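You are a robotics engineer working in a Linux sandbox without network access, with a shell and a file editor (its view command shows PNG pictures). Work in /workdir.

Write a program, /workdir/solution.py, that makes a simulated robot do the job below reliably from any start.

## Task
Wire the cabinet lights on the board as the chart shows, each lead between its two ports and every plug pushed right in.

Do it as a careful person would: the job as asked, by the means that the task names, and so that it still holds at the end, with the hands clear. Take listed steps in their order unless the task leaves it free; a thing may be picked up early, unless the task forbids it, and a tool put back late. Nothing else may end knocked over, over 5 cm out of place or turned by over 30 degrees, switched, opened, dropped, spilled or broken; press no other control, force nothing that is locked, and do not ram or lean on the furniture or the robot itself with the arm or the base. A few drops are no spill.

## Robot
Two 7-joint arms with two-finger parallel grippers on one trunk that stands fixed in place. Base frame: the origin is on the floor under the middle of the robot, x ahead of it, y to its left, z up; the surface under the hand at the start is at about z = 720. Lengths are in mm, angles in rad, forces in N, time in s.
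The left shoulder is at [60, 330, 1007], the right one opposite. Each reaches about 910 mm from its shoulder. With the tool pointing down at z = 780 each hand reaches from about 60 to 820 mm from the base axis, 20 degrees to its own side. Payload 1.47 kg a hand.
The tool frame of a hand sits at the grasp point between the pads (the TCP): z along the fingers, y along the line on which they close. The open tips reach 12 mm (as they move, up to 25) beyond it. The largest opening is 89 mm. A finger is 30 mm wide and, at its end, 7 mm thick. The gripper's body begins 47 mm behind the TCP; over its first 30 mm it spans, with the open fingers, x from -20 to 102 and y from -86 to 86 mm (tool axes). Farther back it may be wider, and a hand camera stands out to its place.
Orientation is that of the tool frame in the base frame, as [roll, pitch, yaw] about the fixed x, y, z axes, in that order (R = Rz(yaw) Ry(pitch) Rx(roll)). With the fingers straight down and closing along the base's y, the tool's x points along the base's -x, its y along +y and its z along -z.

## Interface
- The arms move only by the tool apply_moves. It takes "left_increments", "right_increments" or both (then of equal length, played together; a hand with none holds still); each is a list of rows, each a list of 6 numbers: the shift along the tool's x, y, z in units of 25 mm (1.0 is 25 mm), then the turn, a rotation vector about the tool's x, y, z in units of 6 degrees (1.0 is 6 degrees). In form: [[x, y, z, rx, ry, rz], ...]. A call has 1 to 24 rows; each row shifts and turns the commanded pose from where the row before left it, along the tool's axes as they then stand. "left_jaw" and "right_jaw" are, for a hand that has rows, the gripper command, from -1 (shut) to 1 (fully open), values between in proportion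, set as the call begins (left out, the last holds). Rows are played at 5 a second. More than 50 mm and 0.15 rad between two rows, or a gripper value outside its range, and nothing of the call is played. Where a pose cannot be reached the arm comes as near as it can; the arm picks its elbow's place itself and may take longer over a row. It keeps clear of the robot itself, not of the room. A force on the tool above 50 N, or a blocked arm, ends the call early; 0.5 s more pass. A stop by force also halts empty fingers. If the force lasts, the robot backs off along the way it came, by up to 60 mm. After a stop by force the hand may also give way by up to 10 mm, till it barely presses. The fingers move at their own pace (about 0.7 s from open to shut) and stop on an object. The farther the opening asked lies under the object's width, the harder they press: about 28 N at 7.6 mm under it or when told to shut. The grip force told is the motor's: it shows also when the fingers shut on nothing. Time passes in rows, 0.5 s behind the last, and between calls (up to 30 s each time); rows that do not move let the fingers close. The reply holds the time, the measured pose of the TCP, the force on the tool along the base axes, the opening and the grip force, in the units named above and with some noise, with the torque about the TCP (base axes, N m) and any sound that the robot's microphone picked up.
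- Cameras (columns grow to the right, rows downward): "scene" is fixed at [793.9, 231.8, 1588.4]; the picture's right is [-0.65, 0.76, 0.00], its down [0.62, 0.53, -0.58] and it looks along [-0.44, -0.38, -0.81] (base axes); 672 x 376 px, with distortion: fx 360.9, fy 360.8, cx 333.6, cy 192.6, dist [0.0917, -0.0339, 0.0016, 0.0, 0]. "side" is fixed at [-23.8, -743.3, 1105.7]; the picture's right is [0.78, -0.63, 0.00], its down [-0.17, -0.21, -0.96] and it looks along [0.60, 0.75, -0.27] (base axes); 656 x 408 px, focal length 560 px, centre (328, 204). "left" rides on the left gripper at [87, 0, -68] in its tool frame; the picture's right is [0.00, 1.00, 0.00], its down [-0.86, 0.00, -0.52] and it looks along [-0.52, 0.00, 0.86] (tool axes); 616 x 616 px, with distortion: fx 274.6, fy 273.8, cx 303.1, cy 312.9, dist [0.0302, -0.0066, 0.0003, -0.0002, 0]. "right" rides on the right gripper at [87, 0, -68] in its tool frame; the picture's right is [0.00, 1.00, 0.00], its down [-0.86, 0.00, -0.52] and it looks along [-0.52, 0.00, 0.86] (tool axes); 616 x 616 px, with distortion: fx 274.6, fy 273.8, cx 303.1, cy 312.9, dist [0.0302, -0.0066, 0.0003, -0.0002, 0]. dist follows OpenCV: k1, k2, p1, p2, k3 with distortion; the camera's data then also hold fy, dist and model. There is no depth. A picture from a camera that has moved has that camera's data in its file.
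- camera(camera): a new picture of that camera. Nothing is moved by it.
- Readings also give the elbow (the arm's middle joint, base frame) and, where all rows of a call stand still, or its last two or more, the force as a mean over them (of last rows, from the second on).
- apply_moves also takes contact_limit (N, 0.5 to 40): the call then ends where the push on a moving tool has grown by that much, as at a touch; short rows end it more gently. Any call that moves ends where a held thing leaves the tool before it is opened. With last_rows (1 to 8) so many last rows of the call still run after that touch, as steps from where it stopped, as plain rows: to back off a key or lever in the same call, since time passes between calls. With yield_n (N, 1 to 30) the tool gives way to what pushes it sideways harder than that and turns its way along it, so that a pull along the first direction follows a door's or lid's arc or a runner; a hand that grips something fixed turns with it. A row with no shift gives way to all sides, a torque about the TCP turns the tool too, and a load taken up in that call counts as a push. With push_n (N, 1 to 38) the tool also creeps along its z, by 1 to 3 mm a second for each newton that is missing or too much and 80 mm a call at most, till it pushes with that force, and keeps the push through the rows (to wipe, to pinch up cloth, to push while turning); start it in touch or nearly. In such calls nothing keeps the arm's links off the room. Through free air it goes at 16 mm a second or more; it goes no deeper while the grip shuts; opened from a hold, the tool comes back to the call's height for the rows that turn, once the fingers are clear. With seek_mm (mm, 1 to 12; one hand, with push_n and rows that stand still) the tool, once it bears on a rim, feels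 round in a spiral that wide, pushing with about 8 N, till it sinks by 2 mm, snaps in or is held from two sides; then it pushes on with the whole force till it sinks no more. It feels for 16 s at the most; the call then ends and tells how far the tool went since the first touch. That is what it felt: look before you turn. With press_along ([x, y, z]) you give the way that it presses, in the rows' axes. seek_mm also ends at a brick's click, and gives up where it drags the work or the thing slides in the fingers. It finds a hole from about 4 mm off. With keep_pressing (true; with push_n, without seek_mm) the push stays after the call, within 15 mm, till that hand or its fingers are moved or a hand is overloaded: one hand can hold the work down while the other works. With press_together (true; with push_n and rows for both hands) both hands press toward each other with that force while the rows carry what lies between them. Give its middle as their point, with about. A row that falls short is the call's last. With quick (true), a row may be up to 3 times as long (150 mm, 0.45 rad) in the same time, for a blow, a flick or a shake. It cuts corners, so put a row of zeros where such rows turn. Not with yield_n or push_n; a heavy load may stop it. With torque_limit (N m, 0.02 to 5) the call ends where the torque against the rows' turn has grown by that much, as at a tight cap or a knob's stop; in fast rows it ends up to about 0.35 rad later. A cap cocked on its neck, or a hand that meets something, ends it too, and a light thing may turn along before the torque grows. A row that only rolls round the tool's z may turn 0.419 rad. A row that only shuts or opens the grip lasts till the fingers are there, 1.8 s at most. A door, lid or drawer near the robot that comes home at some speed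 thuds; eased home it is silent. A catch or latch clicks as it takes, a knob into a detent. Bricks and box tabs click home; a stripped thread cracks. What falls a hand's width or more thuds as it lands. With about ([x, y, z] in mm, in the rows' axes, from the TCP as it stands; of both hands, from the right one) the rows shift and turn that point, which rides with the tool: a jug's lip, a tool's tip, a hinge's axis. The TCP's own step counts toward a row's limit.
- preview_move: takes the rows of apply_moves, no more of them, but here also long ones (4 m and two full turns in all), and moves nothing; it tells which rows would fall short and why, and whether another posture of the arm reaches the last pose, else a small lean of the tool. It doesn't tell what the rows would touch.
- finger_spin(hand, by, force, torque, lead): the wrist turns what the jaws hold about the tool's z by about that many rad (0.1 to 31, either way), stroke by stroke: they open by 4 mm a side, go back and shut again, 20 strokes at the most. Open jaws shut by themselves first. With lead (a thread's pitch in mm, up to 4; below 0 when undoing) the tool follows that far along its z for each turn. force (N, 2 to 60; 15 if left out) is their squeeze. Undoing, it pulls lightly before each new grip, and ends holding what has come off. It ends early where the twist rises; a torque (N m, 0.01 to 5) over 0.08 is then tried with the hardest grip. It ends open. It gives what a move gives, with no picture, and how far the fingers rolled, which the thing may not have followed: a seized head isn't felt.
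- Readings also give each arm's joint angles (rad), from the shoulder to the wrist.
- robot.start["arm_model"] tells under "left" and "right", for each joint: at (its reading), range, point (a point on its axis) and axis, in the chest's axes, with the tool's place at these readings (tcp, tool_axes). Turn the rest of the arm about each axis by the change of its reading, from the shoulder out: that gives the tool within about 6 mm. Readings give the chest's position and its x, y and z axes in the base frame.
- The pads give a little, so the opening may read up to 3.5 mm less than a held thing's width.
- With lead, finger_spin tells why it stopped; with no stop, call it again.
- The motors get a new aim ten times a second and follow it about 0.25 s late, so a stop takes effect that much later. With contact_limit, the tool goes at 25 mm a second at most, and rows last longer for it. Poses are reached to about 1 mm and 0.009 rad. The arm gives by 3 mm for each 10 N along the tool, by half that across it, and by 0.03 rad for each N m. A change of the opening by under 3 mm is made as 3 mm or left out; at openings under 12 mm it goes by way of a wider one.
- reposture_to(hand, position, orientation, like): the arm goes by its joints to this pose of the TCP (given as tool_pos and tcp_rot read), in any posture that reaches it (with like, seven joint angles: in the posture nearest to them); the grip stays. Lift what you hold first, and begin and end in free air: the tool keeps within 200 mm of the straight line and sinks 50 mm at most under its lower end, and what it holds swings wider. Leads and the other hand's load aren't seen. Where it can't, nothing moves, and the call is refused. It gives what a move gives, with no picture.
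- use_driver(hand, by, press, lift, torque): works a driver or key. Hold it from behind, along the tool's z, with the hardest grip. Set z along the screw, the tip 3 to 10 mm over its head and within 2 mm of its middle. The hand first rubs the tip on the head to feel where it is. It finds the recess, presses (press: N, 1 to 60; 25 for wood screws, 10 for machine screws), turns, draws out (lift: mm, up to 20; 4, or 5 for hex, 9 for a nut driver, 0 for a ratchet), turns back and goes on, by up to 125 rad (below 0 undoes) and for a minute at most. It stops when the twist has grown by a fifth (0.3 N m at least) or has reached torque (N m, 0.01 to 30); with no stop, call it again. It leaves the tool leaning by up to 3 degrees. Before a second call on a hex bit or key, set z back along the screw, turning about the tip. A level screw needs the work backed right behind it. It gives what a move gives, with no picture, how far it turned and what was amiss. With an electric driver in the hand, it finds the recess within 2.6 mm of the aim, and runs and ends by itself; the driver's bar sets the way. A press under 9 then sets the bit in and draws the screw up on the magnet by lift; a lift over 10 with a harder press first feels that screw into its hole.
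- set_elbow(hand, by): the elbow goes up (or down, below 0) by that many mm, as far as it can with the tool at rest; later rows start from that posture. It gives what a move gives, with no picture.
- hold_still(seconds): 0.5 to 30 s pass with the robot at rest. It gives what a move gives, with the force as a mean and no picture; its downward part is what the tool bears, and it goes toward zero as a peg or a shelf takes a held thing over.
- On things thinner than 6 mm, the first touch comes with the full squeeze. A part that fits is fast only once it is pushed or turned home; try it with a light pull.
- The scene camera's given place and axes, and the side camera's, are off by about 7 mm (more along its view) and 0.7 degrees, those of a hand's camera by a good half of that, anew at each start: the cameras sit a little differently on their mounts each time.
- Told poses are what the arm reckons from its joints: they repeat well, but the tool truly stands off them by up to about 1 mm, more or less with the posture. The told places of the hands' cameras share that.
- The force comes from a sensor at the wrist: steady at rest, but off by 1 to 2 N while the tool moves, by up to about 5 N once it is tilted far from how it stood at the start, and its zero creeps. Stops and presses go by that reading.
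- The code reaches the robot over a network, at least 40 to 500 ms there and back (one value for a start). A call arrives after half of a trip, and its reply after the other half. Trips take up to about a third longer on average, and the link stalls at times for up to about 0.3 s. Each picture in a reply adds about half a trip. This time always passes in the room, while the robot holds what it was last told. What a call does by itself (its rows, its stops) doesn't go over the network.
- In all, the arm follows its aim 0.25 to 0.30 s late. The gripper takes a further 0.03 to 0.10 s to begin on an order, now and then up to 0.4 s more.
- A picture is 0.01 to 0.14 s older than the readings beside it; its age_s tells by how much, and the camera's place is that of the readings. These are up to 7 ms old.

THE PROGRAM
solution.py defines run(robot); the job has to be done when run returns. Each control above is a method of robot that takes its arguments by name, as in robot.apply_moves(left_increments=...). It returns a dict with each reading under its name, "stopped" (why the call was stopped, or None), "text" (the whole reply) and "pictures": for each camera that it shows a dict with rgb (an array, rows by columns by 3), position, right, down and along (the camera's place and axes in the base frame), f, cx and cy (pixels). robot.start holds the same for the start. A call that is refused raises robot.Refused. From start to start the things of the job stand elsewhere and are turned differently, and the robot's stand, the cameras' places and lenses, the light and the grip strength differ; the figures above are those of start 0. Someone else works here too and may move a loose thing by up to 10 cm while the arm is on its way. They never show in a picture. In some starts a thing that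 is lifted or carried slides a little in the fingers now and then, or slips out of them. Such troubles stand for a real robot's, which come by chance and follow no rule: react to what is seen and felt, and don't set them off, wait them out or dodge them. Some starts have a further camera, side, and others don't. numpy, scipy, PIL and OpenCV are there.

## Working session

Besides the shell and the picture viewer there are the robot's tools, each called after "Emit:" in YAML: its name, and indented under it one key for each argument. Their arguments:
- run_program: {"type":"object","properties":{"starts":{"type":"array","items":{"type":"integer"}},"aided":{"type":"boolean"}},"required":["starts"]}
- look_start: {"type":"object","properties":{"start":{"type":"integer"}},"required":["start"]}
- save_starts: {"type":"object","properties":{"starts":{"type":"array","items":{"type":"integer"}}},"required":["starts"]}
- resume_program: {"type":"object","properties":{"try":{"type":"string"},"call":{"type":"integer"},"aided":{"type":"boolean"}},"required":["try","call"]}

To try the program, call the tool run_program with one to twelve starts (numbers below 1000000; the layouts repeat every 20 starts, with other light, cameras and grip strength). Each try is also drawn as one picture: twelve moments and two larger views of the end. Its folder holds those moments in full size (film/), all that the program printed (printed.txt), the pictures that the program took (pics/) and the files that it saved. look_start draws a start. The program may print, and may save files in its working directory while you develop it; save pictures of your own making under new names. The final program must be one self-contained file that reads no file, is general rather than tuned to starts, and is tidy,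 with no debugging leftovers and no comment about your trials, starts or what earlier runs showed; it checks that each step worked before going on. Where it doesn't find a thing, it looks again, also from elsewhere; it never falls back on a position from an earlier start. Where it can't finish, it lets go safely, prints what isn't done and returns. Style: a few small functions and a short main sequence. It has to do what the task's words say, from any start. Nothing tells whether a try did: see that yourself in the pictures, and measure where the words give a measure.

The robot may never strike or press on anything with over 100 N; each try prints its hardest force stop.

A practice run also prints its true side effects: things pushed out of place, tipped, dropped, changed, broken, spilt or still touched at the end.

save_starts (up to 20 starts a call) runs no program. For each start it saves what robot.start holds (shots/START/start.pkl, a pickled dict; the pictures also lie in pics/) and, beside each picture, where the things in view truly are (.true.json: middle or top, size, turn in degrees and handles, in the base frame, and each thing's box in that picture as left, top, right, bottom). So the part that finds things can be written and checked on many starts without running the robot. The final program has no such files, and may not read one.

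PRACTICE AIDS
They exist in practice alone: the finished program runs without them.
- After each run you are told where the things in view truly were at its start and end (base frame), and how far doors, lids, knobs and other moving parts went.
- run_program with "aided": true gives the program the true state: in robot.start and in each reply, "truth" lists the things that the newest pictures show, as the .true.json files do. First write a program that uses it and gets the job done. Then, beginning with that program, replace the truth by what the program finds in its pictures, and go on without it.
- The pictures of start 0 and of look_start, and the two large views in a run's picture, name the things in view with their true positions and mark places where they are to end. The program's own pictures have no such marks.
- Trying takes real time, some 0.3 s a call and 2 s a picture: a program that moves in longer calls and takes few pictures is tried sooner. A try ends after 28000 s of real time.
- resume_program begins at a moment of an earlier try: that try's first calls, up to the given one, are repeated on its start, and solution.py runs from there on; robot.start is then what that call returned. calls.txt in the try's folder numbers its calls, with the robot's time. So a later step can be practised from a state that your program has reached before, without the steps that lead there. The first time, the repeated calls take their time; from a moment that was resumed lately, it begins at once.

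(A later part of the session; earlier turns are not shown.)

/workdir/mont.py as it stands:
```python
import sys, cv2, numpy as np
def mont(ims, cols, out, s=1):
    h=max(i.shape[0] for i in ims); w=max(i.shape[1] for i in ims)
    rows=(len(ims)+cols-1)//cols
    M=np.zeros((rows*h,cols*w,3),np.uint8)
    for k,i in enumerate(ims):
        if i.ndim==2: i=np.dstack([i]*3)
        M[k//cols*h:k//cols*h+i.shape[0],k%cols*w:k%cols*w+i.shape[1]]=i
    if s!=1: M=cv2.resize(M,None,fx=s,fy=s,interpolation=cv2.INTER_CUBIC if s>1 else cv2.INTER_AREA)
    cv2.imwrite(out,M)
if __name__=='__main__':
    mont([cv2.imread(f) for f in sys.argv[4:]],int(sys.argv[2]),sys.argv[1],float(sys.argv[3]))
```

View /workdir/v/a.png

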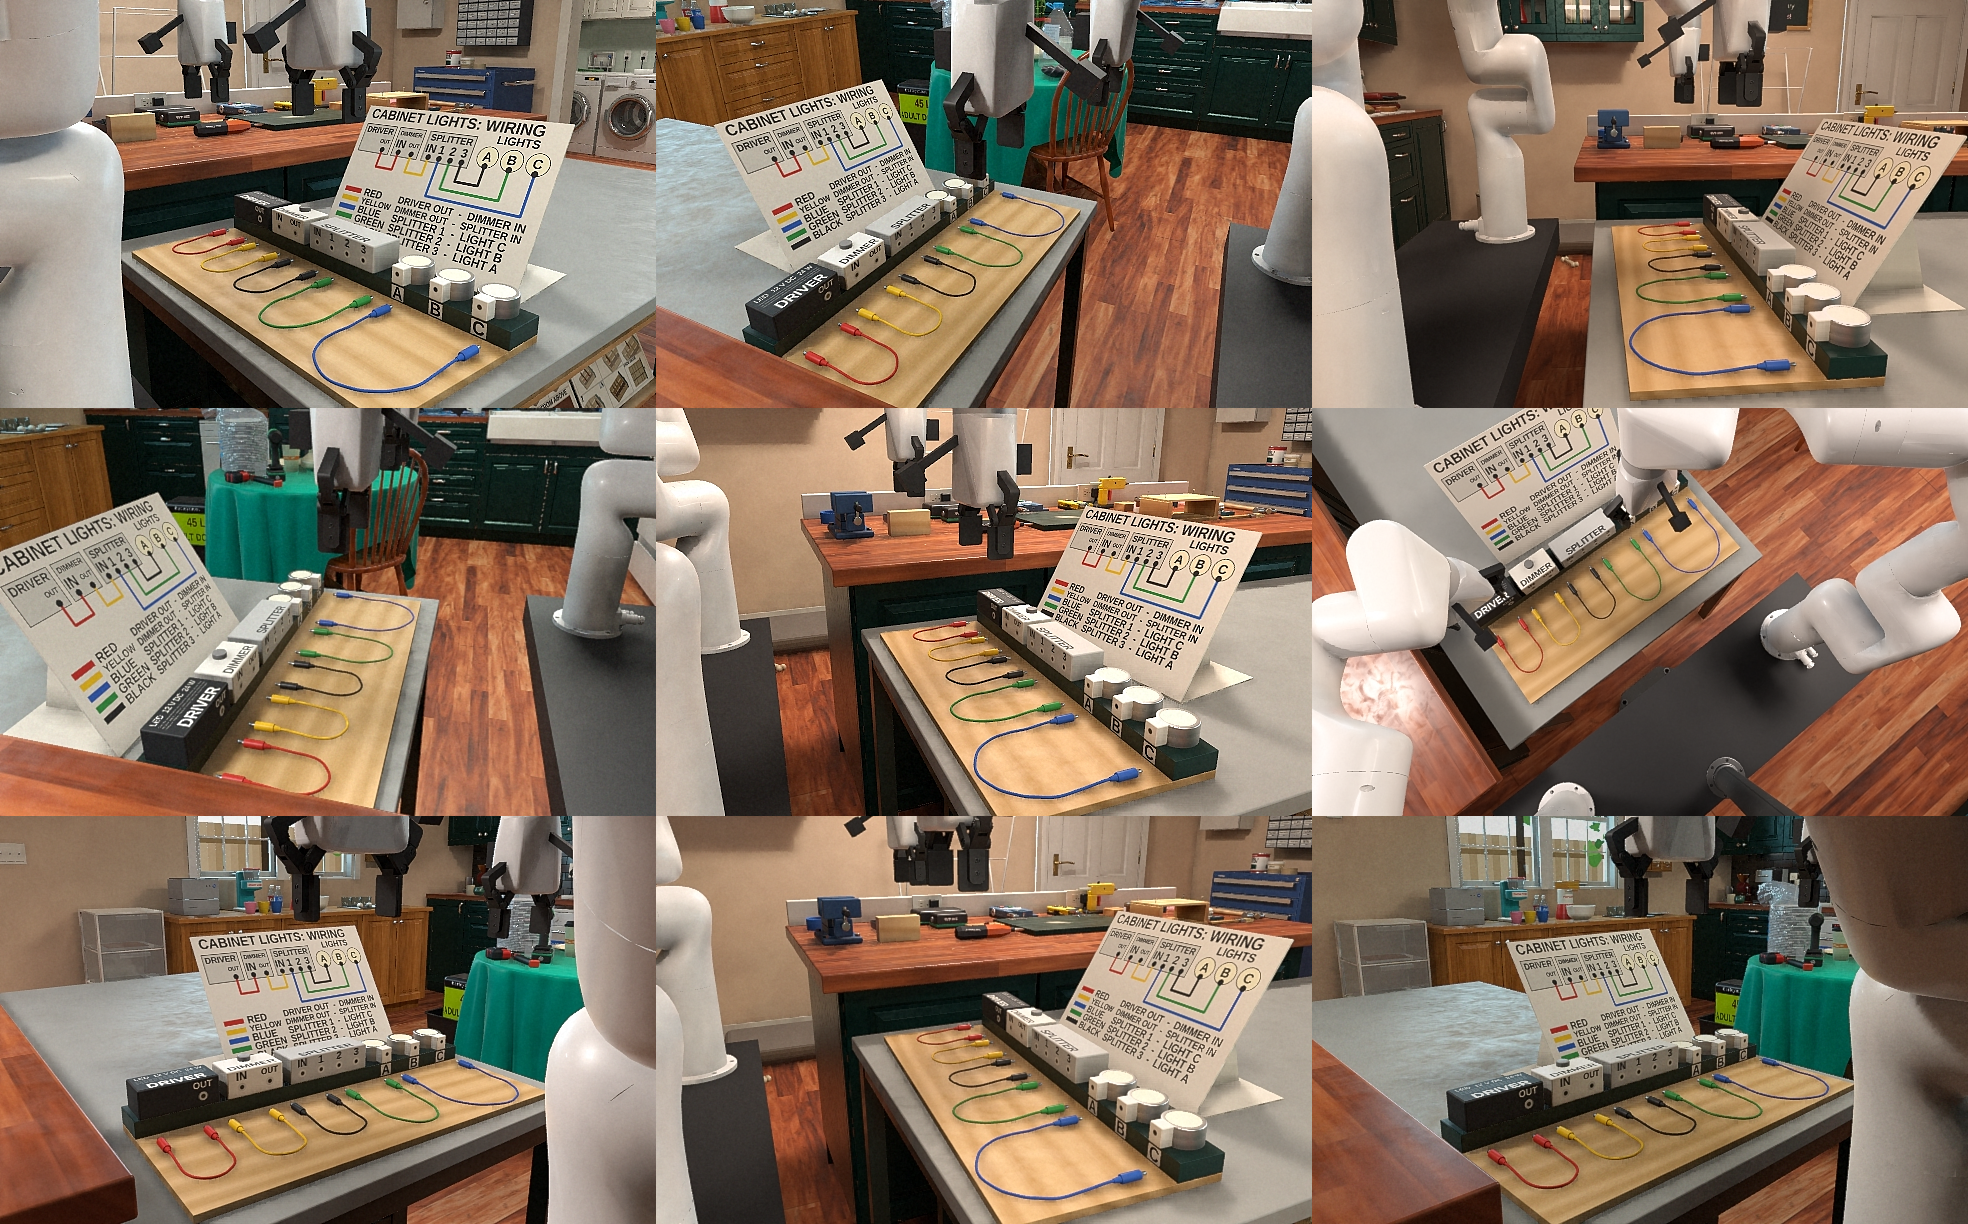

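View /workdir/v/b.png

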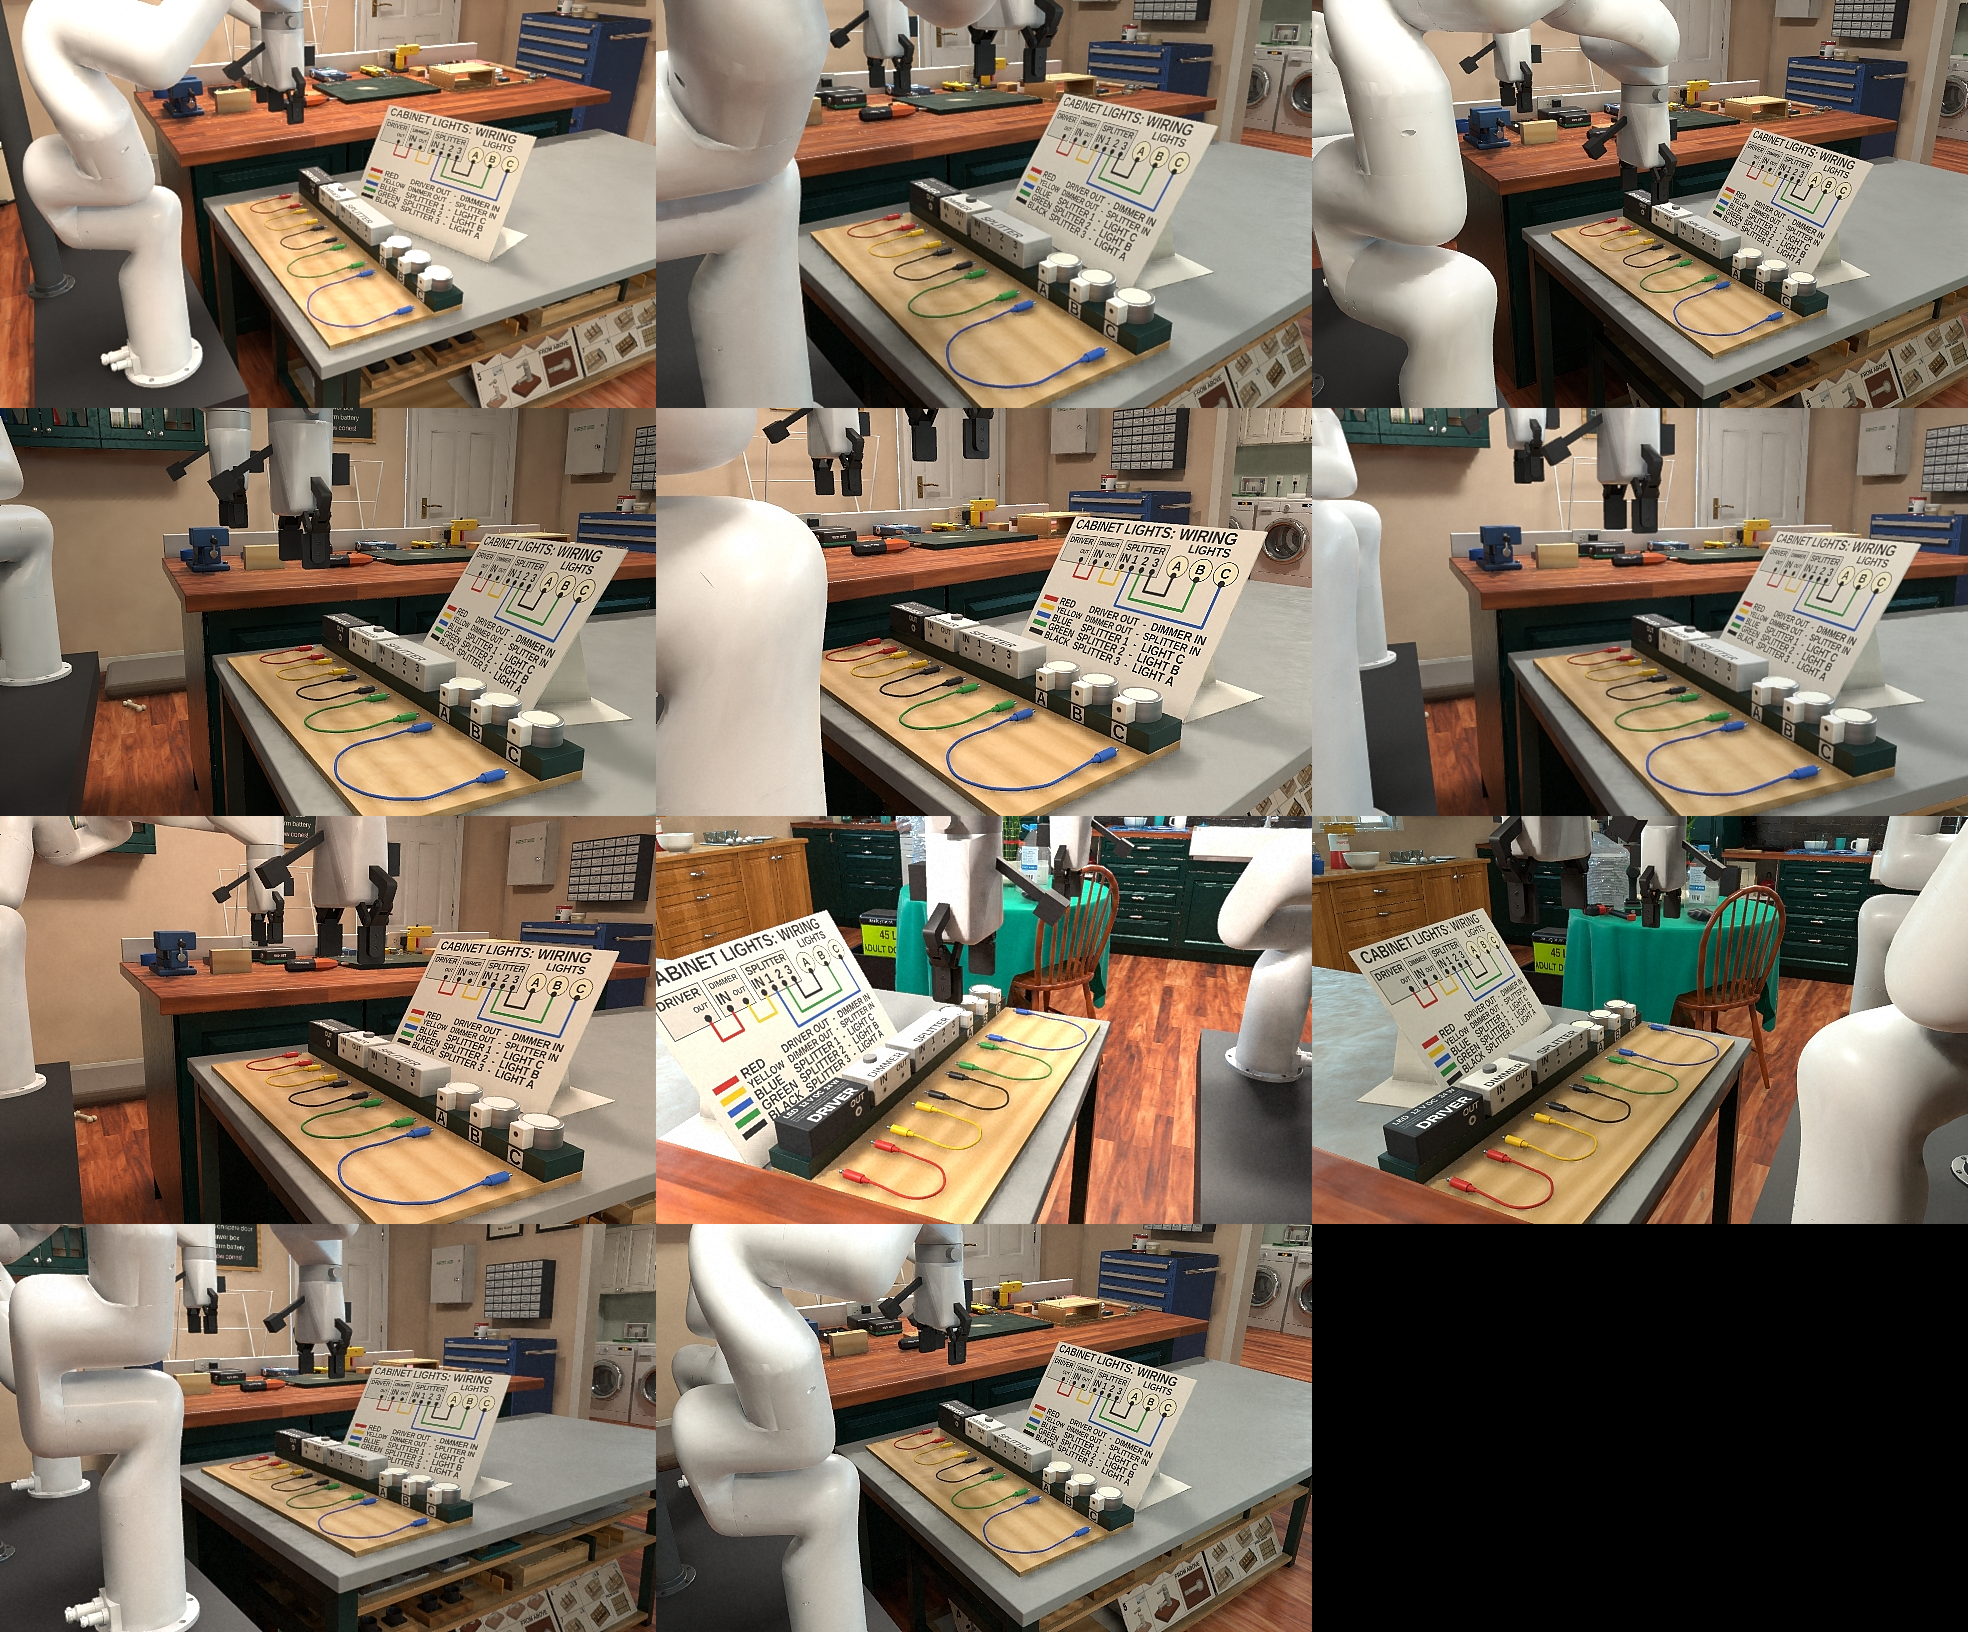

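```bash
cd /workdir; cat > t1.py <<'E'
import json,pickle,numpy as np,glob
for s in range(20):
    d=pickle.load(open(f'shots/{s}/start.pkl','rb'))
    T={}
    for f in glob.glob(f'shots/{s}/pics/*.true.json'):
        for t in json.load(open(f))['things']:
            T[(t['name'],tuple(t['centre']))]=t
    b=[t for t in T.values() if t['name']=='lighting board'][0]
    a=np.radians(b['yaw']+90); R=np.array([[np.cos(a),-np.sin(a),0],[np.sin(a),np.cos(a),0],[0,0,1]])
    P=sorted([(tuple(np.round(R.T@(np.array(t['centre'])-b['centre'])).astype(int).tolist()),t['name'][:3],t['yaw']-b['yaw']) for t in T.values() if 'plug' in t['name']],key=lambda x:-x[0][1])
    print(s,b['centre'],b['yaw'],b['size'],d['left_tool_pos'],d['right_tool_pos'],d['left_tcp_rot'],d['chest position'],set(t['name'] for t in T.values())-{c+k for c in 'red yellow black green blue'.split() for k in(' plug',' lead')})
    print('    ',[(p[0][:2],p[1],p[2]) for p in P], d['pictures']['left']['f'],d['pictures']['left']['rgb'].shape)
E
python3 t1.py; python3 mont.py v/a.png 3 1 shots/{0,1,2}/pics/000_{left,right}.png; python3 mont.py v/b.png 3 1 shots/{0,1,2,3,4,5,6,7,8}/pics/000_scene.png
```

```text
0 [470.0, -69.0, 767.0] -89.0 [660.0, 290.0, 94.0] [437.6, 151.4, 1024.5] [413.6, -208.3, 1028.1] [-3.142, 0.0, 3.14] [-0.0, -0.0, 1007.0] {'lighting board'}
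     [((27, 306), 'red', 0.0), ((27, 236), 'red', 0.0), ((27, 196), 'yel', 0.0), ((27, 126), 'yel', 0.0), ((27, 86), 'bla', 0.0), ((27, 16), 'bla', 0.0), ((28, -24), 'gre', 0.0), ((28, -115), 'gre', 0.0), ((28, -155), 'blu', 0.0), ((28, -305), 'blu', 0.0)] 274.6 (616, 616, 3)
1 [633.0, -80.0, 767.0] -93.0 [660.0, 290.0, 94.0] [437.6, 151.2, 1066.6] [405.7, -222.7, 1048.5] [-3.14, 0.002, 3.14] [-0.2, -0.0, 1007.2] {'lighting board'}
     [((29, 305), 'red', 0.0), ((29, 235), 'red', 0.0), ((29, 195), 'yel', 0.0), ((29, 125), 'yel', 0.0), ((28, 85), 'bla', 0.0), ((27, 14), 'bla', 0.0), ((27, -26), 'gre', 0.0), ((27, -116), 'gre', 0.0), ((27, -156), 'blu', 0.0), ((26, -305), 'blu', 0.0)] 274.6 (616, 616, 3)
2 [441.0, 87.0, 767.0] -89.0 [660.0, 290.0, 94.0] [465.5, 435.3, 1030.9] [459.5, -54.3, 1040.6] [3.141, 0.002, -3.142] [-0.1, 0.2, 1007.1] {'lighting board'}
     [((28, 305), 'red', 0.0), ((28, 235), 'red', 0.0), ((28, 195), 'yel', 0.0), ((28, 125), 'yel', 0.0), ((27, 85), 'bla', 0.0), ((27, 15), 'bla', 0.0), ((28, -25), 'gre', 0.0), ((27, -115), 'gre', 0.0), ((27, -155), 'blu', 0.0), ((27, -306), 'blu', 0.0)] 274.6 (616, 616, 3)
3 [525.0, -53.0, 767.0] -89.0 [660.0, 290.0, 94.0] [429.9, 169.8, 1038.7] [430.1, -172.0, 1065.9] [-3.141, 0.0, 3.14] [0.0, -0.2, 1006.9] {'lighting board'}
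     [((26, 305), 'red', 0.0), ((27, 235), 'red', 0.0), ((27, 195), 'yel', 0.0), ((27, 125), 'yel', 0.0), ((27, 85), 'bla', 0.0), ((27, 15), 'bla', 0.0), ((28, -25), 'gre', 0.0), ((28, -115), 'gre', 0.0), ((28, -156), 'blu', 0.0), ((29, -305), 'blu', 0.0)] 274.6 (616, 616, 3)
4 [520.0, -41.0, 767.0] -90.0 [660.0, 290.0, 94.0] [425.2, 181.2, 1042.9] [424.3, -183.0, 1003.6] [3.142, 0.0, 3.14] [-0.1, 0.0, 1007.1] {'lighting board'}
     [((30, 305), 'red', -1.0), ((29, 235), 'red', 0.0), ((29, 195), 'yel', -1.0), ((28, 125), 'yel', 0.0), ((28, 85), 'bla', -1.0), ((27, 15), 'bla', 0.0), ((27, -25), 'gre', -1.0), ((26, -115), 'gre', 0.0), ((26, -155), 'blu', -1.0), ((25, -305), 'blu', 0.0)] 274.6 (616, 616, 3)
5 [449.0, -67.0, 767.0] -90.0 [660.0, 290.0, 94.0] [462.3, 183.7, 1021.4] [429.0, -174.4, 1030.8] [-3.141, 0.0, -3.14] [0.1, 0.0, 1007.2] {'lighting board'}
     [((29, 304), 'red', 0.0), ((29, 234), 'red', 0.0), ((29, 194), 'yel', 0.0), ((28, 124), 'yel', 0.0), ((28, 84), 'bla', 0.0), ((27, 14), 'bla', 0.0), ((27, -26), 'gre', 0.0), ((26, -116), 'gre', 0.0), ((26, -156), 'blu', 0.0), ((25, -305), 'blu', 0.0)] 274.6 (616, 616, 3)
6 [633.0, 52.0, 767.0] -92.0 [660.0, 290.0, 94.0] [379.1, 265.5, 1076.5] [450.5, -105.1, 1031.8] [3.14, -0.002, 3.14] [0.1, 0.0, 1007.1] {'lighting board'}
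     [((28, 305), 'red', 0.0), ((28, 235), 'red', 0.0), ((28, 195), 'yel', 0.0), ((28, 125), 'yel', 0.0), ((27, 85), 'bla', 0.0), ((27, 15), 'bla', 0.0), ((27, -25), 'gre', 0.0), ((27, -115), 'gre', 0.0), ((27, -155), 'blu', 0.0), ((27, -304), 'blu', 0.0)] 274.6 (616, 616, 3)
7 [535.0, 70.0, 767.0] -93.0 [660.0, 290.0, 94.0] [442.8, 282.7, 1064.3] [372.5, -121.1, 1082.7] [-3.142, 0.0, 3.141] [-0.1, -0.0, 1007.0] {'lighting board'}
     [((27, 305), 'red', 0.0), ((28, 235), 'red', 0.0), ((27, 195), 'yel', 0.0), ((28, 125), 'yel', 0.0), ((27, 85), 'bla', 0.0), ((27, 15), 'bla', 0.0), ((26, -25), 'gre', 0.0), ((27, -115), 'gre', 0.0), ((26, -155), 'blu', 0.0), ((26, -305), 'blu', 0.0)] 274.6 (616, 616, 3)
8 [529.0, 92.0, 767.0] -90.0 [660.0, 290.0, 94.0] [385.0, 256.5, 1067.6] [382.8, -83.5, 1067.7] [3.142, 0.003, -3.14] [0.2, -0.0, 1006.9] {'lighting board'}
     [((29, 305), 'red', 0.0), ((29, 235), 'red', 0.0), ((28, 195), 'yel', 0.0), ((28, 125), 'yel', 0.0), ((28, 85), 'bla', 0.0), ((27, 15), 'bla', 0.0), ((27, -25), 'gre', 0.0), ((26, -115), 'gre', 0.0), ((26, -155), 'blu', 0.0), ((25, -305), 'blu', 0.0)] 274.6 (616, 616, 3)
9 [476.0, -73.0, 767.0] -90.0 [660.0, 290.0, 94.0] [437.9, 150.7, 1032.1] [357.2, -160.7, 1092.7] [3.142, 0.0, -3.14] [0.1, 0.0, 1006.9] {'lighting board'}
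     [((27, 305), 'red', 0.0), ((27, 235), 'red', 0.0), ((27, 195), 'yel', 0.0), ((27, 125), 'yel', 0.0), ((27, 85), 'bla', 0.0), ((27, 15), 'bla', 0.0), ((27, -25), 'gre', 0.0), ((27, -115), 'gre', 0.0), ((27, -155), 'blu', 0.0), ((28, -305), 'blu', 0.0)] 274.6 (616, 616, 3)
10 [436.0, -110.0, 767.0] -94.0 [660.0, 290.0, 94.0] [448.0, 116.8, 1028.9] [411.3, -271.6, 1086.3] [-3.141, 0.0, -3.141] [0.0, 0.0, 1007.1] {'lighting board'}
     [((25, 305), 'red', 0.0), ((25, 235), 'red', 1.0), ((25, 195), 'yel', 0.0), ((25, 125), 'yel', 1.0), ((26, 85), 'bla', 0.0), ((27, 15), 'bla', 1.0), ((27, -25), 'gre', 0.0), ((28, -115), 'gre', 0.0), ((28, -155), 'blu', 0.0), ((29, -305), 'blu', 0.0)] 274.6 (616, 616, 3)
11 [646.0, 93.0, 767.0] -89.0 [660.0, 290.0, 94.0] [372.5, 274.9, 1096.4] [452.1, -99.4, 995.4] [3.142, 0.0, -3.141] [-0.1, 0.0, 1007.0] {'lighting board'}
     [((28, 305), 'red', 0.0), ((28, 235), 'red', 0.0), ((27, 195), 'yel', 0.0), ((27, 125), 'yel', 0.0), ((27, 85), 'bla', 0.0), ((27, 15), 'bla', 0.0), ((27, -25), 'gre', 0.0), ((26, -115), 'gre', 0.0), ((26, -155), 'blu', 0.0), ((26, -305), 'blu', 0.0)] 274.6 (616, 616, 3)
12 [582.0, 20.0, 767.0] -87.0 [660.0, 290.0, 94.0] [419.8, 194.6, 1025.3] [442.0, -137.1, 993.4] [3.142, 0.0, -3.141] [0.0, -0.0, 1007.0] {'lighting board'}
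     [((26, 305), 'red', 0.0), ((26, 235), 'red', 0.0), ((26, 195), 'yel', 0.0), ((27, 126), 'yel', 0.0), ((27, 86), 'bla', 0.0), ((27, 16), 'bla', 0.0), ((28, -24), 'gre', 0.0), ((27, -115), 'gre', 0.0), ((28, -155), 'blu', 0.0), ((28, -305), 'blu', 0.0)] 274.6 (616, 616, 3)
13 [479.0, 57.0, 767.0] -92.0 [660.0, 290.0, 94.0] [400.6, 231.7, 1048.8] [378.4, -102.1, 1095.0] [3.14, 0.0, 3.14] [0.1, -0.0, 1007.0] {'lighting board'}
     [((29, 304), 'red', 0.0), ((29, 234), 'red', 0.0), ((28, 194), 'yel', 0.0), ((28, 125), 'yel', 0.0), ((28, 85), 'bla', 0.0), ((27, 15), 'bla', 0.0), ((27, -25), 'gre', 0.0), ((27, -115), 'gre', 0.0), ((26, -155), 'blu', 0.0), ((26, -305), 'blu', 0.0)] 274.6 (616, 616, 3)
14 [533.0, -75.0, 767.0] -89.0 [660.0, 290.0, 94.0] [364.5, 141.9, 1095.8] [414.7, -204.2, 1026.4] [3.141, -0.002, 3.14] [-0.1, 0.0, 1007.1] {'lighting board'}
     [((26, 305), 'red', 0.0), ((27, 235), 'red', 0.0), ((26, 195), 'yel', 0.0), ((27, 125), 'yel', 0.0), ((26, 85), 'bla', 0.0), ((27, 15), 'bla', 0.0), ((28, -25), 'gre', 0.0), ((27, -115), 'gre', 0.0), ((27, -155), 'blu', 0.0), ((28, -306), 'blu', 0.0)] 274.6 (616, 616, 3)
15 [574.0, 20.0, 767.0] -89.0 [660.0, 290.0, 94.0] [549.1, 339.3, 993.5] [461.8, -173.0, 1003.6] [3.141, 0.0, 3.141] [-0.1, -0.0, 1007.0] {'lighting board'}
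     [((29, 305), 'red', 0.0), ((29, 235), 'red', 0.0), ((28, 195), 'yel', 0.0), ((28, 125), 'yel', 0.0), ((27, 85), 'bla', 0.0), ((27, 15), 'bla', 0.0), ((28, -25), 'gre', 0.0), ((27, -115), 'gre', 0.0), ((26, -155), 'blu', 0.0), ((26, -305), 'blu', 0.0)] 274.6 (616, 616, 3)
16 [534.0, -119.0, 767.0] -94.0 [660.0, 290.0, 94.0] [443.0, 132.2, 1010.6] [431.9, -313.9, 1025.0] [3.142, 0.0, 3.138] [0.1, 0.2, 1007.2] {'lighting board'}
     [((28, 305), 'red', 0.0), ((28, 236), 'red', 0.0), ((27, 195), 'yel', 0.0), ((27, 125), 'yel', 0.0), ((27, 85), 'bla', 0.0), ((27, 15), 'bla', 0.0), ((27, -25), 'gre', 0.0), ((27, -114), 'gre', 0.0), ((27, -156), 'blu', 0.0), ((26, -305), 'blu', 0.0)] 274.6 (616, 616, 3)
17 [481.0, -9.0, 767.0] -92.0 [660.0, 290.0, 94.0] [403.6, 226.7, 1092.9] [431.6, -165.4, 1015.7] [-3.14, 0.0, -3.141] [0.0, -0.1, 1007.0] {'lighting board'}
     [((25, 305), 'red', 0.0), ((26, 235), 'red', 0.0), ((26, 195), 'yel', 0.0), ((27, 125), 'yel', 0.0), ((26, 85), 'bla', 0.0), ((26, 15), 'bla', 0.0), ((27, -25), 'gre', 0.0), ((27, -115), 'gre', 0.0), ((27, -155), 'blu', 0.0), ((29, -305), 'blu', 0.0)] 274.6 (616, 616, 3)
18 [551.0, 37.0, 767.0] -89.0 [660.0, 290.0, 94.0] [382.2, 261.1, 1091.5] [434.8, -158.1, 1023.1] [3.141, 0.0, -3.141] [-0.0, 0.2, 1007.0] {'lighting board'}
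     [((27, 306), 'red', 0.0), ((28, 236), 'red', 0.0), ((27, 196), 'yel', 0.0), ((27, 126), 'yel', 0.0), ((27, 86), 'bla', 0.0), ((27, 16), 'bla', 0.0), ((28, -24), 'gre', 0.0), ((27, -114), 'gre', 0.0), ((27, -155), 'blu', 0.0), ((27, -305), 'blu', 0.0)] 274.6 (616, 616, 3)
19 [551.0, 17.0, 767.0] -91.0 [660.0, 290.0, 94.0] [604.8, 229.2, 989.4] [373.1, -118.5, 1089.2] [-3.141, 0.0, 3.141] [0.0, 0.0, 1006.9] {'lighting board'}
     [((26, 305), 'red', 0.0), ((26, 235), 'red', 0.0), ((27, 195), 'yel', 0.0), ((27, 125), 'yel', 0.0), ((28, 85), 'bla', 0.0), ((28, 15), 'bla', 0.0), ((27, -25), 'gre', 0.0), ((28, -115), 'gre', 0.0), ((28, -155), 'blu', 0.0), ((28, -305), 'blu', 0.0)] 274.6 (616, 616, 3)
```

View /workdir/v/a.png

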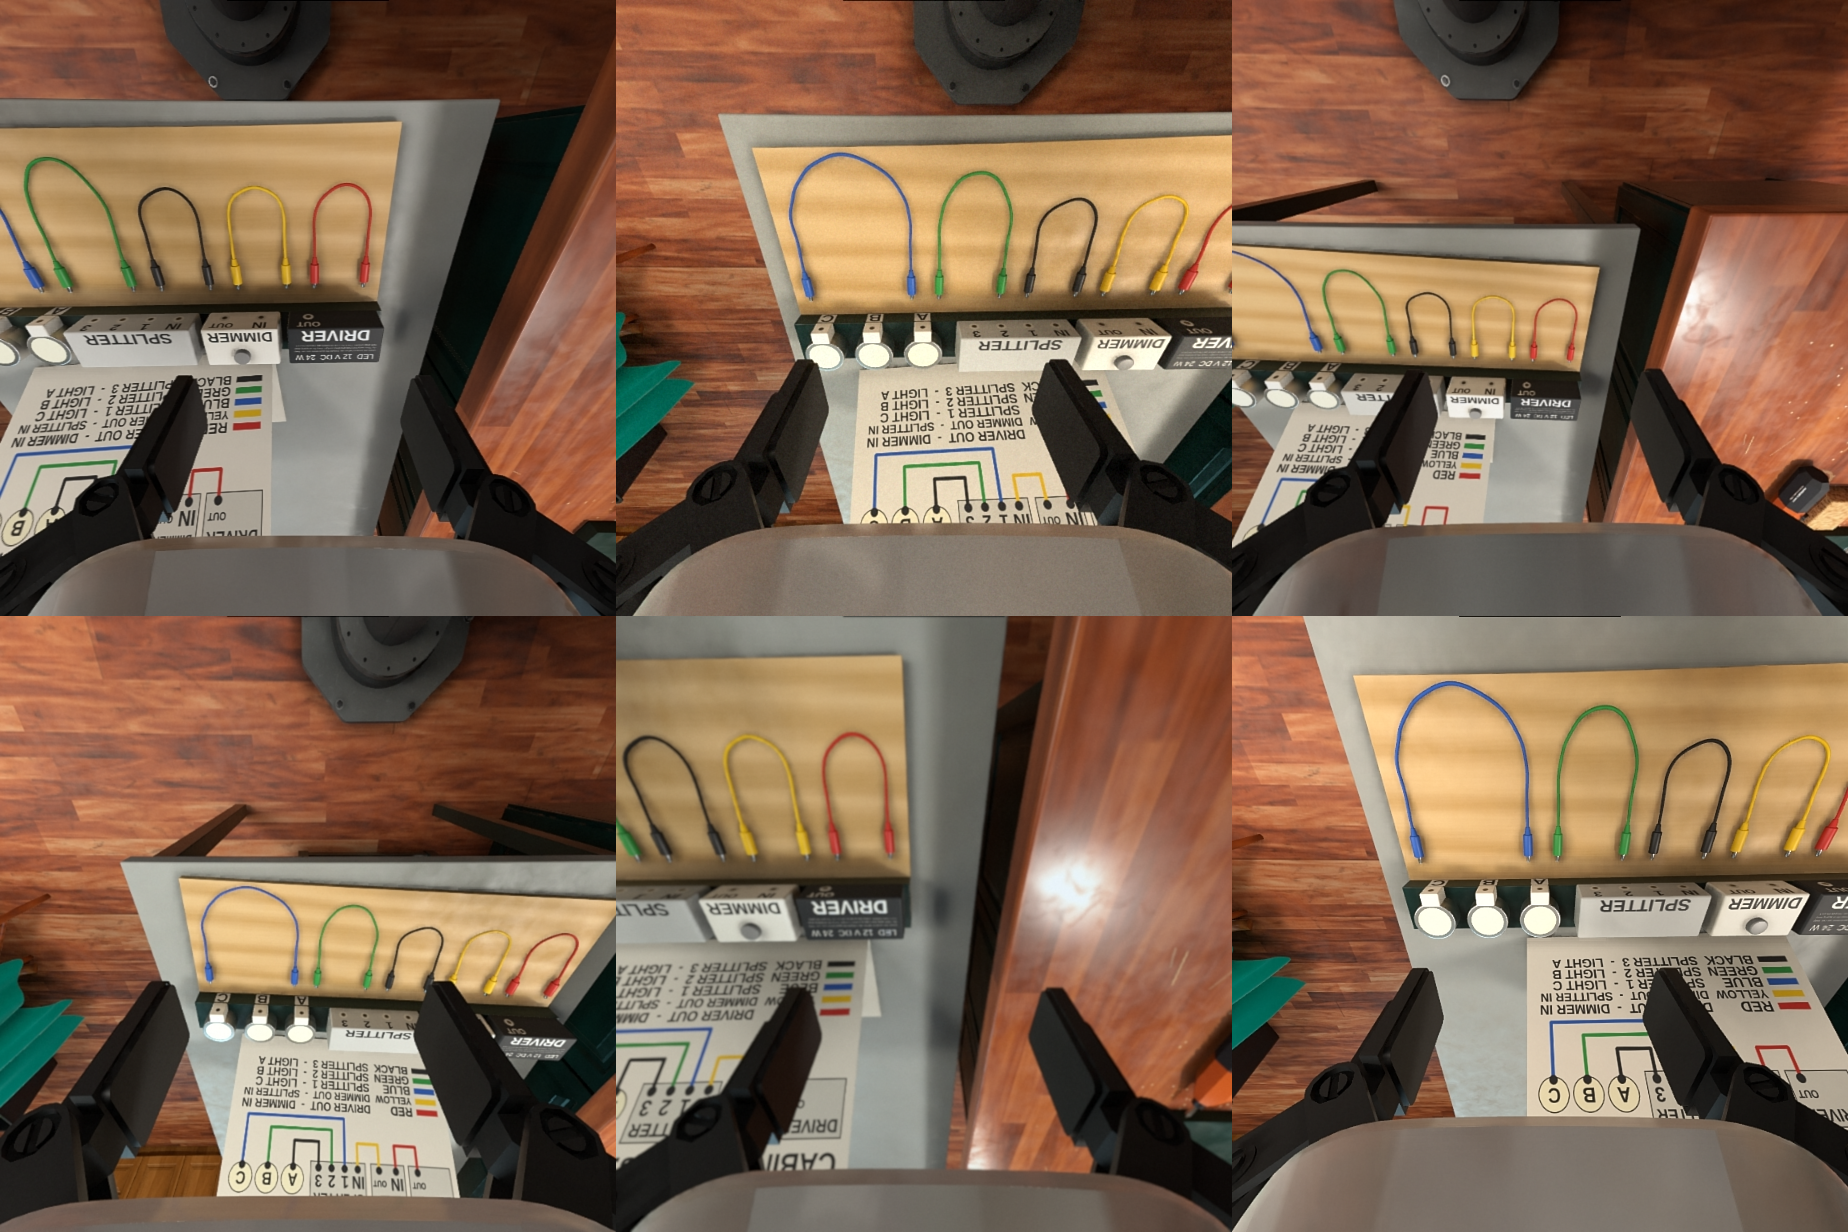

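View /workdir/v/b.png

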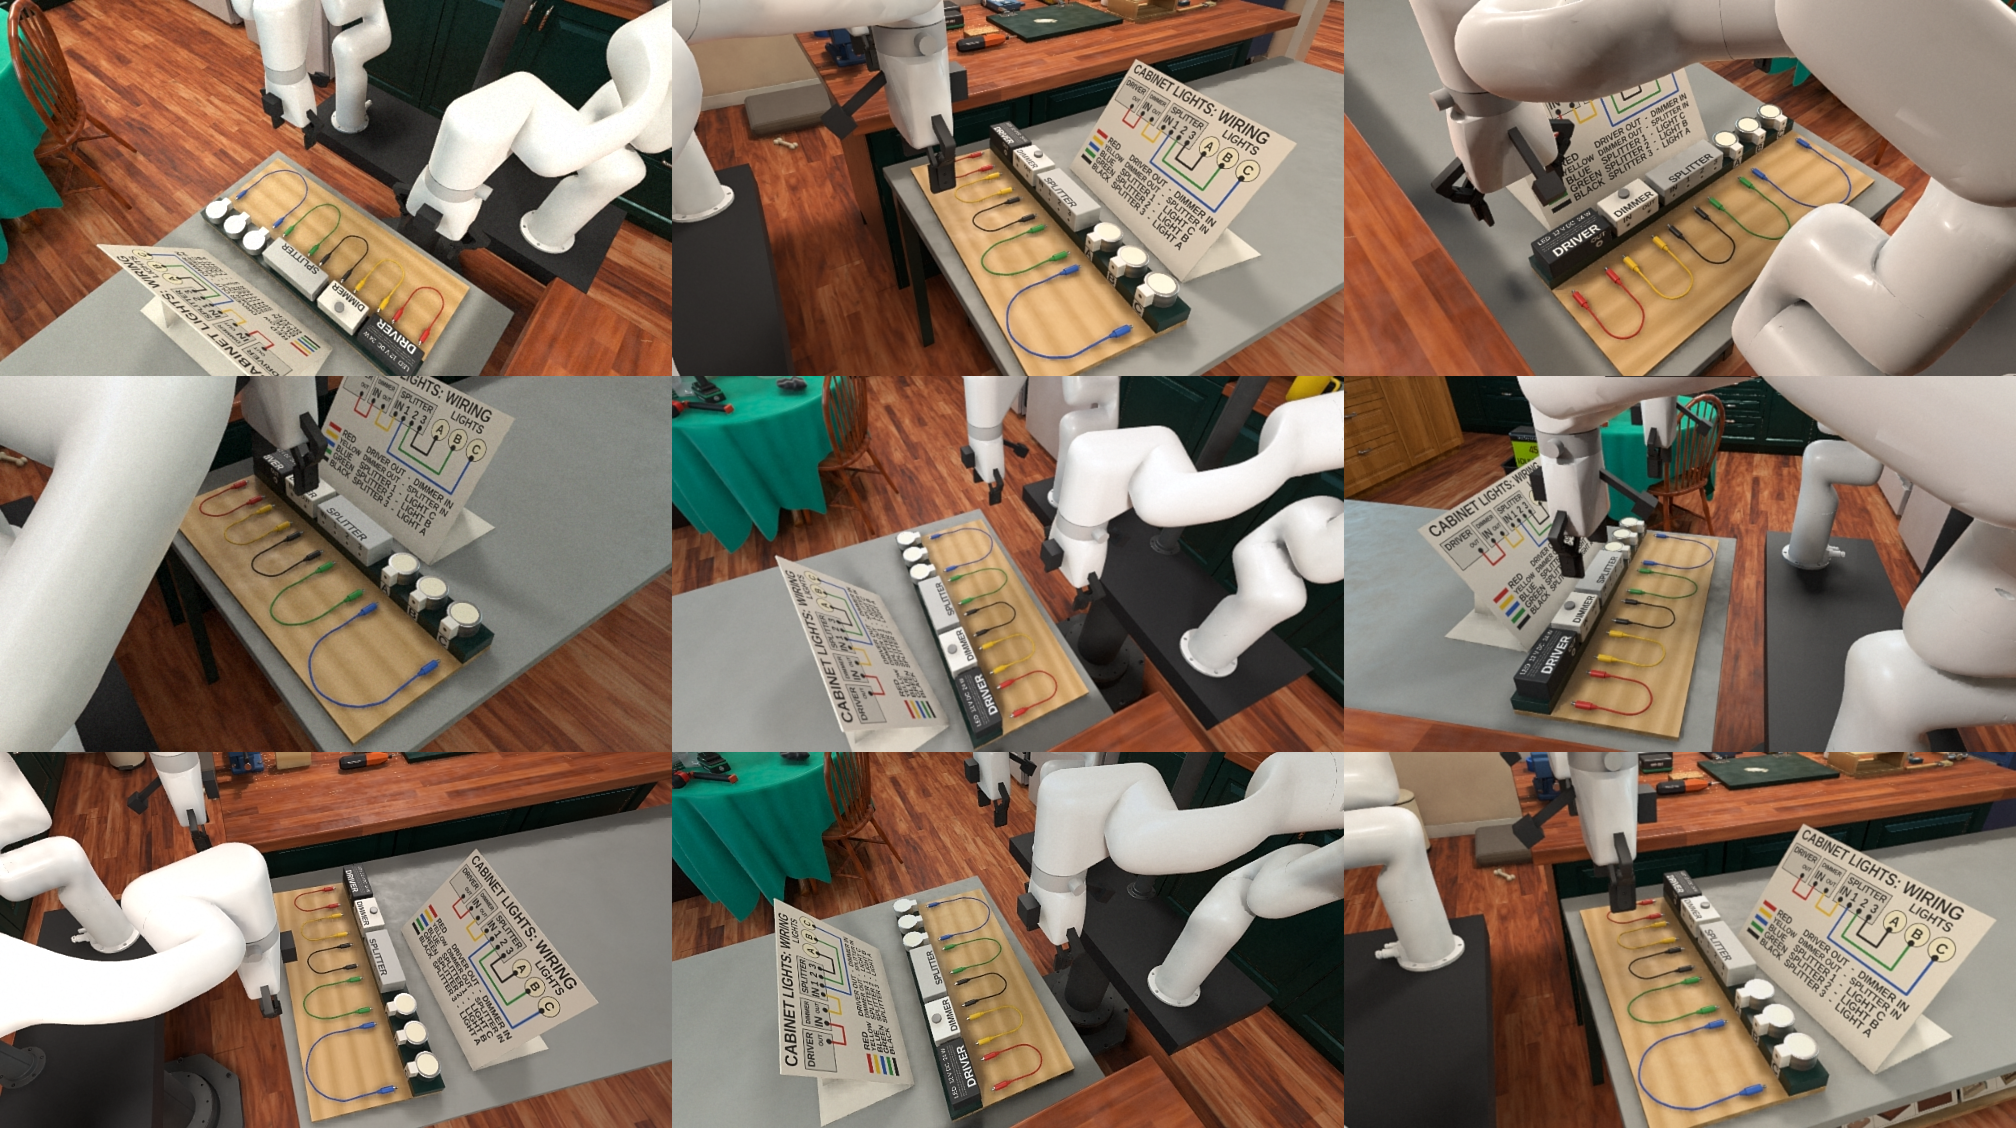

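```bash
cd /workdir; cat > lib0.py <<'E'
import pickle, time
import numpy as np
from scipy.spatial.transform import Rotation as Rot
DOWN = np.diag([-1.0, 1.0, -1.0])
def rz(a): return Rot.from_euler('z', a).as_matrix()
def ry(a): return Rot.from_euler('y', a).as_matrix()
class Arm:
    def __init__(s, robot, side):
        s.robot, s.side = robot, side
        s.read(robot.start)
    def read(s, r):
        s.r = r
        s.p = np.array(r[s.side+'_tool_pos'], float)
        s.R = Rot.from_euler('xyz', r[s.side+'_tcp_rot']).as_matrix()
        s.F = np.array(r[s.side+'_wrist_force'], float)
        s.gap = r[s.side+'_finger_gap']
        return r
    def rows(s, p, R, step=30, turn=0.12):
        rv = Rot.from_matrix(s.R.T @ R).as_rotvec()
        n = int(max(1, np.ceil(np.linalg.norm(p-s.p)/step), np.ceil(np.linalg.norm(rv)/turn)))
        out = []
        for i in range(n):
            Ri = s.R @ Rot.from_rotvec(rv*i/n).as_matrix()
            out.append([*(Ri.T @ (p-s.p)/n/25), *(np.degrees(rv/n)/6)])
        return [[float(x) for x in r] for r in out]
    def play(s, rows, jaw=None, **kw):
        if jaw is not None: kw[s.side+'_jaw'] = float(jaw)
        return s.read(s.robot.apply_moves(**{s.side+'_increments': rows}, **kw))
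    def go(s, p, R=None, step=30, jaw=None, **kw):
        p = np.array(p, float)
        R = s.R if R is None else R
        rows = s.rows(p, R, step)
        for i in range(0, len(rows), 24):
            r = s.play(rows[i:i+24], jaw, **kw)
            if r['stopped']: break
        print('go', s.side, np.round(p,1), 'err', np.round(s.p-p,1), np.round(Rot.from_matrix(s.R@R.T).as_rotvec(),3), 'F', s.F, 'gap', s.gap, r['stopped'], r['clock'], list(r.get('pictures',{})))
        return r
    def look(s, name):
        r = s.robot.camera(camera=s.side)
        pickle.dump({k:v for k,v in r.items()}, open(name+'.pkl','wb'))
        return r
E
cat lib0.py > solution.py; cat >> solution.py <<'E'
def run(robot):
    T = robot.start['truth']
    print(type(T), T if not isinstance(T,list) else T[:2])
    if isinstance(T, dict): T = T.get('things', T)
    b = [t for t in T if t['name']=='lighting board'][0]
    B = rz(np.radians(b['yaw']+90)); o = np.array([*b['centre'][:2], 0])
    L, R = Arm(robot,'left'), Arm(robot,'right')
    r = L.go(o+B@[0,330,1000], B@DOWN)
    print(r['text'])
    k=0
    for y in (-290,-220,-150,-80,-10,60):
        R.go(o+B@[50,y,830], B@DOWN)
        r = R.look(f'R{k}'); k+=1
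    print(r['text'], r.keys())
    for y in (60,-40,-140,-240):
        R.go(o+B@[50,y,800], B@ry(-0.35)@DOWN)
        r = R.look(f'R{k}'); k+=1
    for j in (0.5,0,-0.5,-0.7,-1):
        R.play([[0]*6]*3, jaw=j); print(j, R.gap, R.p)
        r = R.look(f'R{k}'); k+=1
    R.go(o+B@[0,-300,1000], B@DOWN, jaw=1)
    k=0
    for y in (290,220,150,80,10,-60):
        L.go(o+B@[50,y,830], B@DOWN)
        r = L.look(f'L{k}'); k+=1
    L.go(o+B@[0,250,1000], B@DOWN)
E
```

```text
(no output)
```

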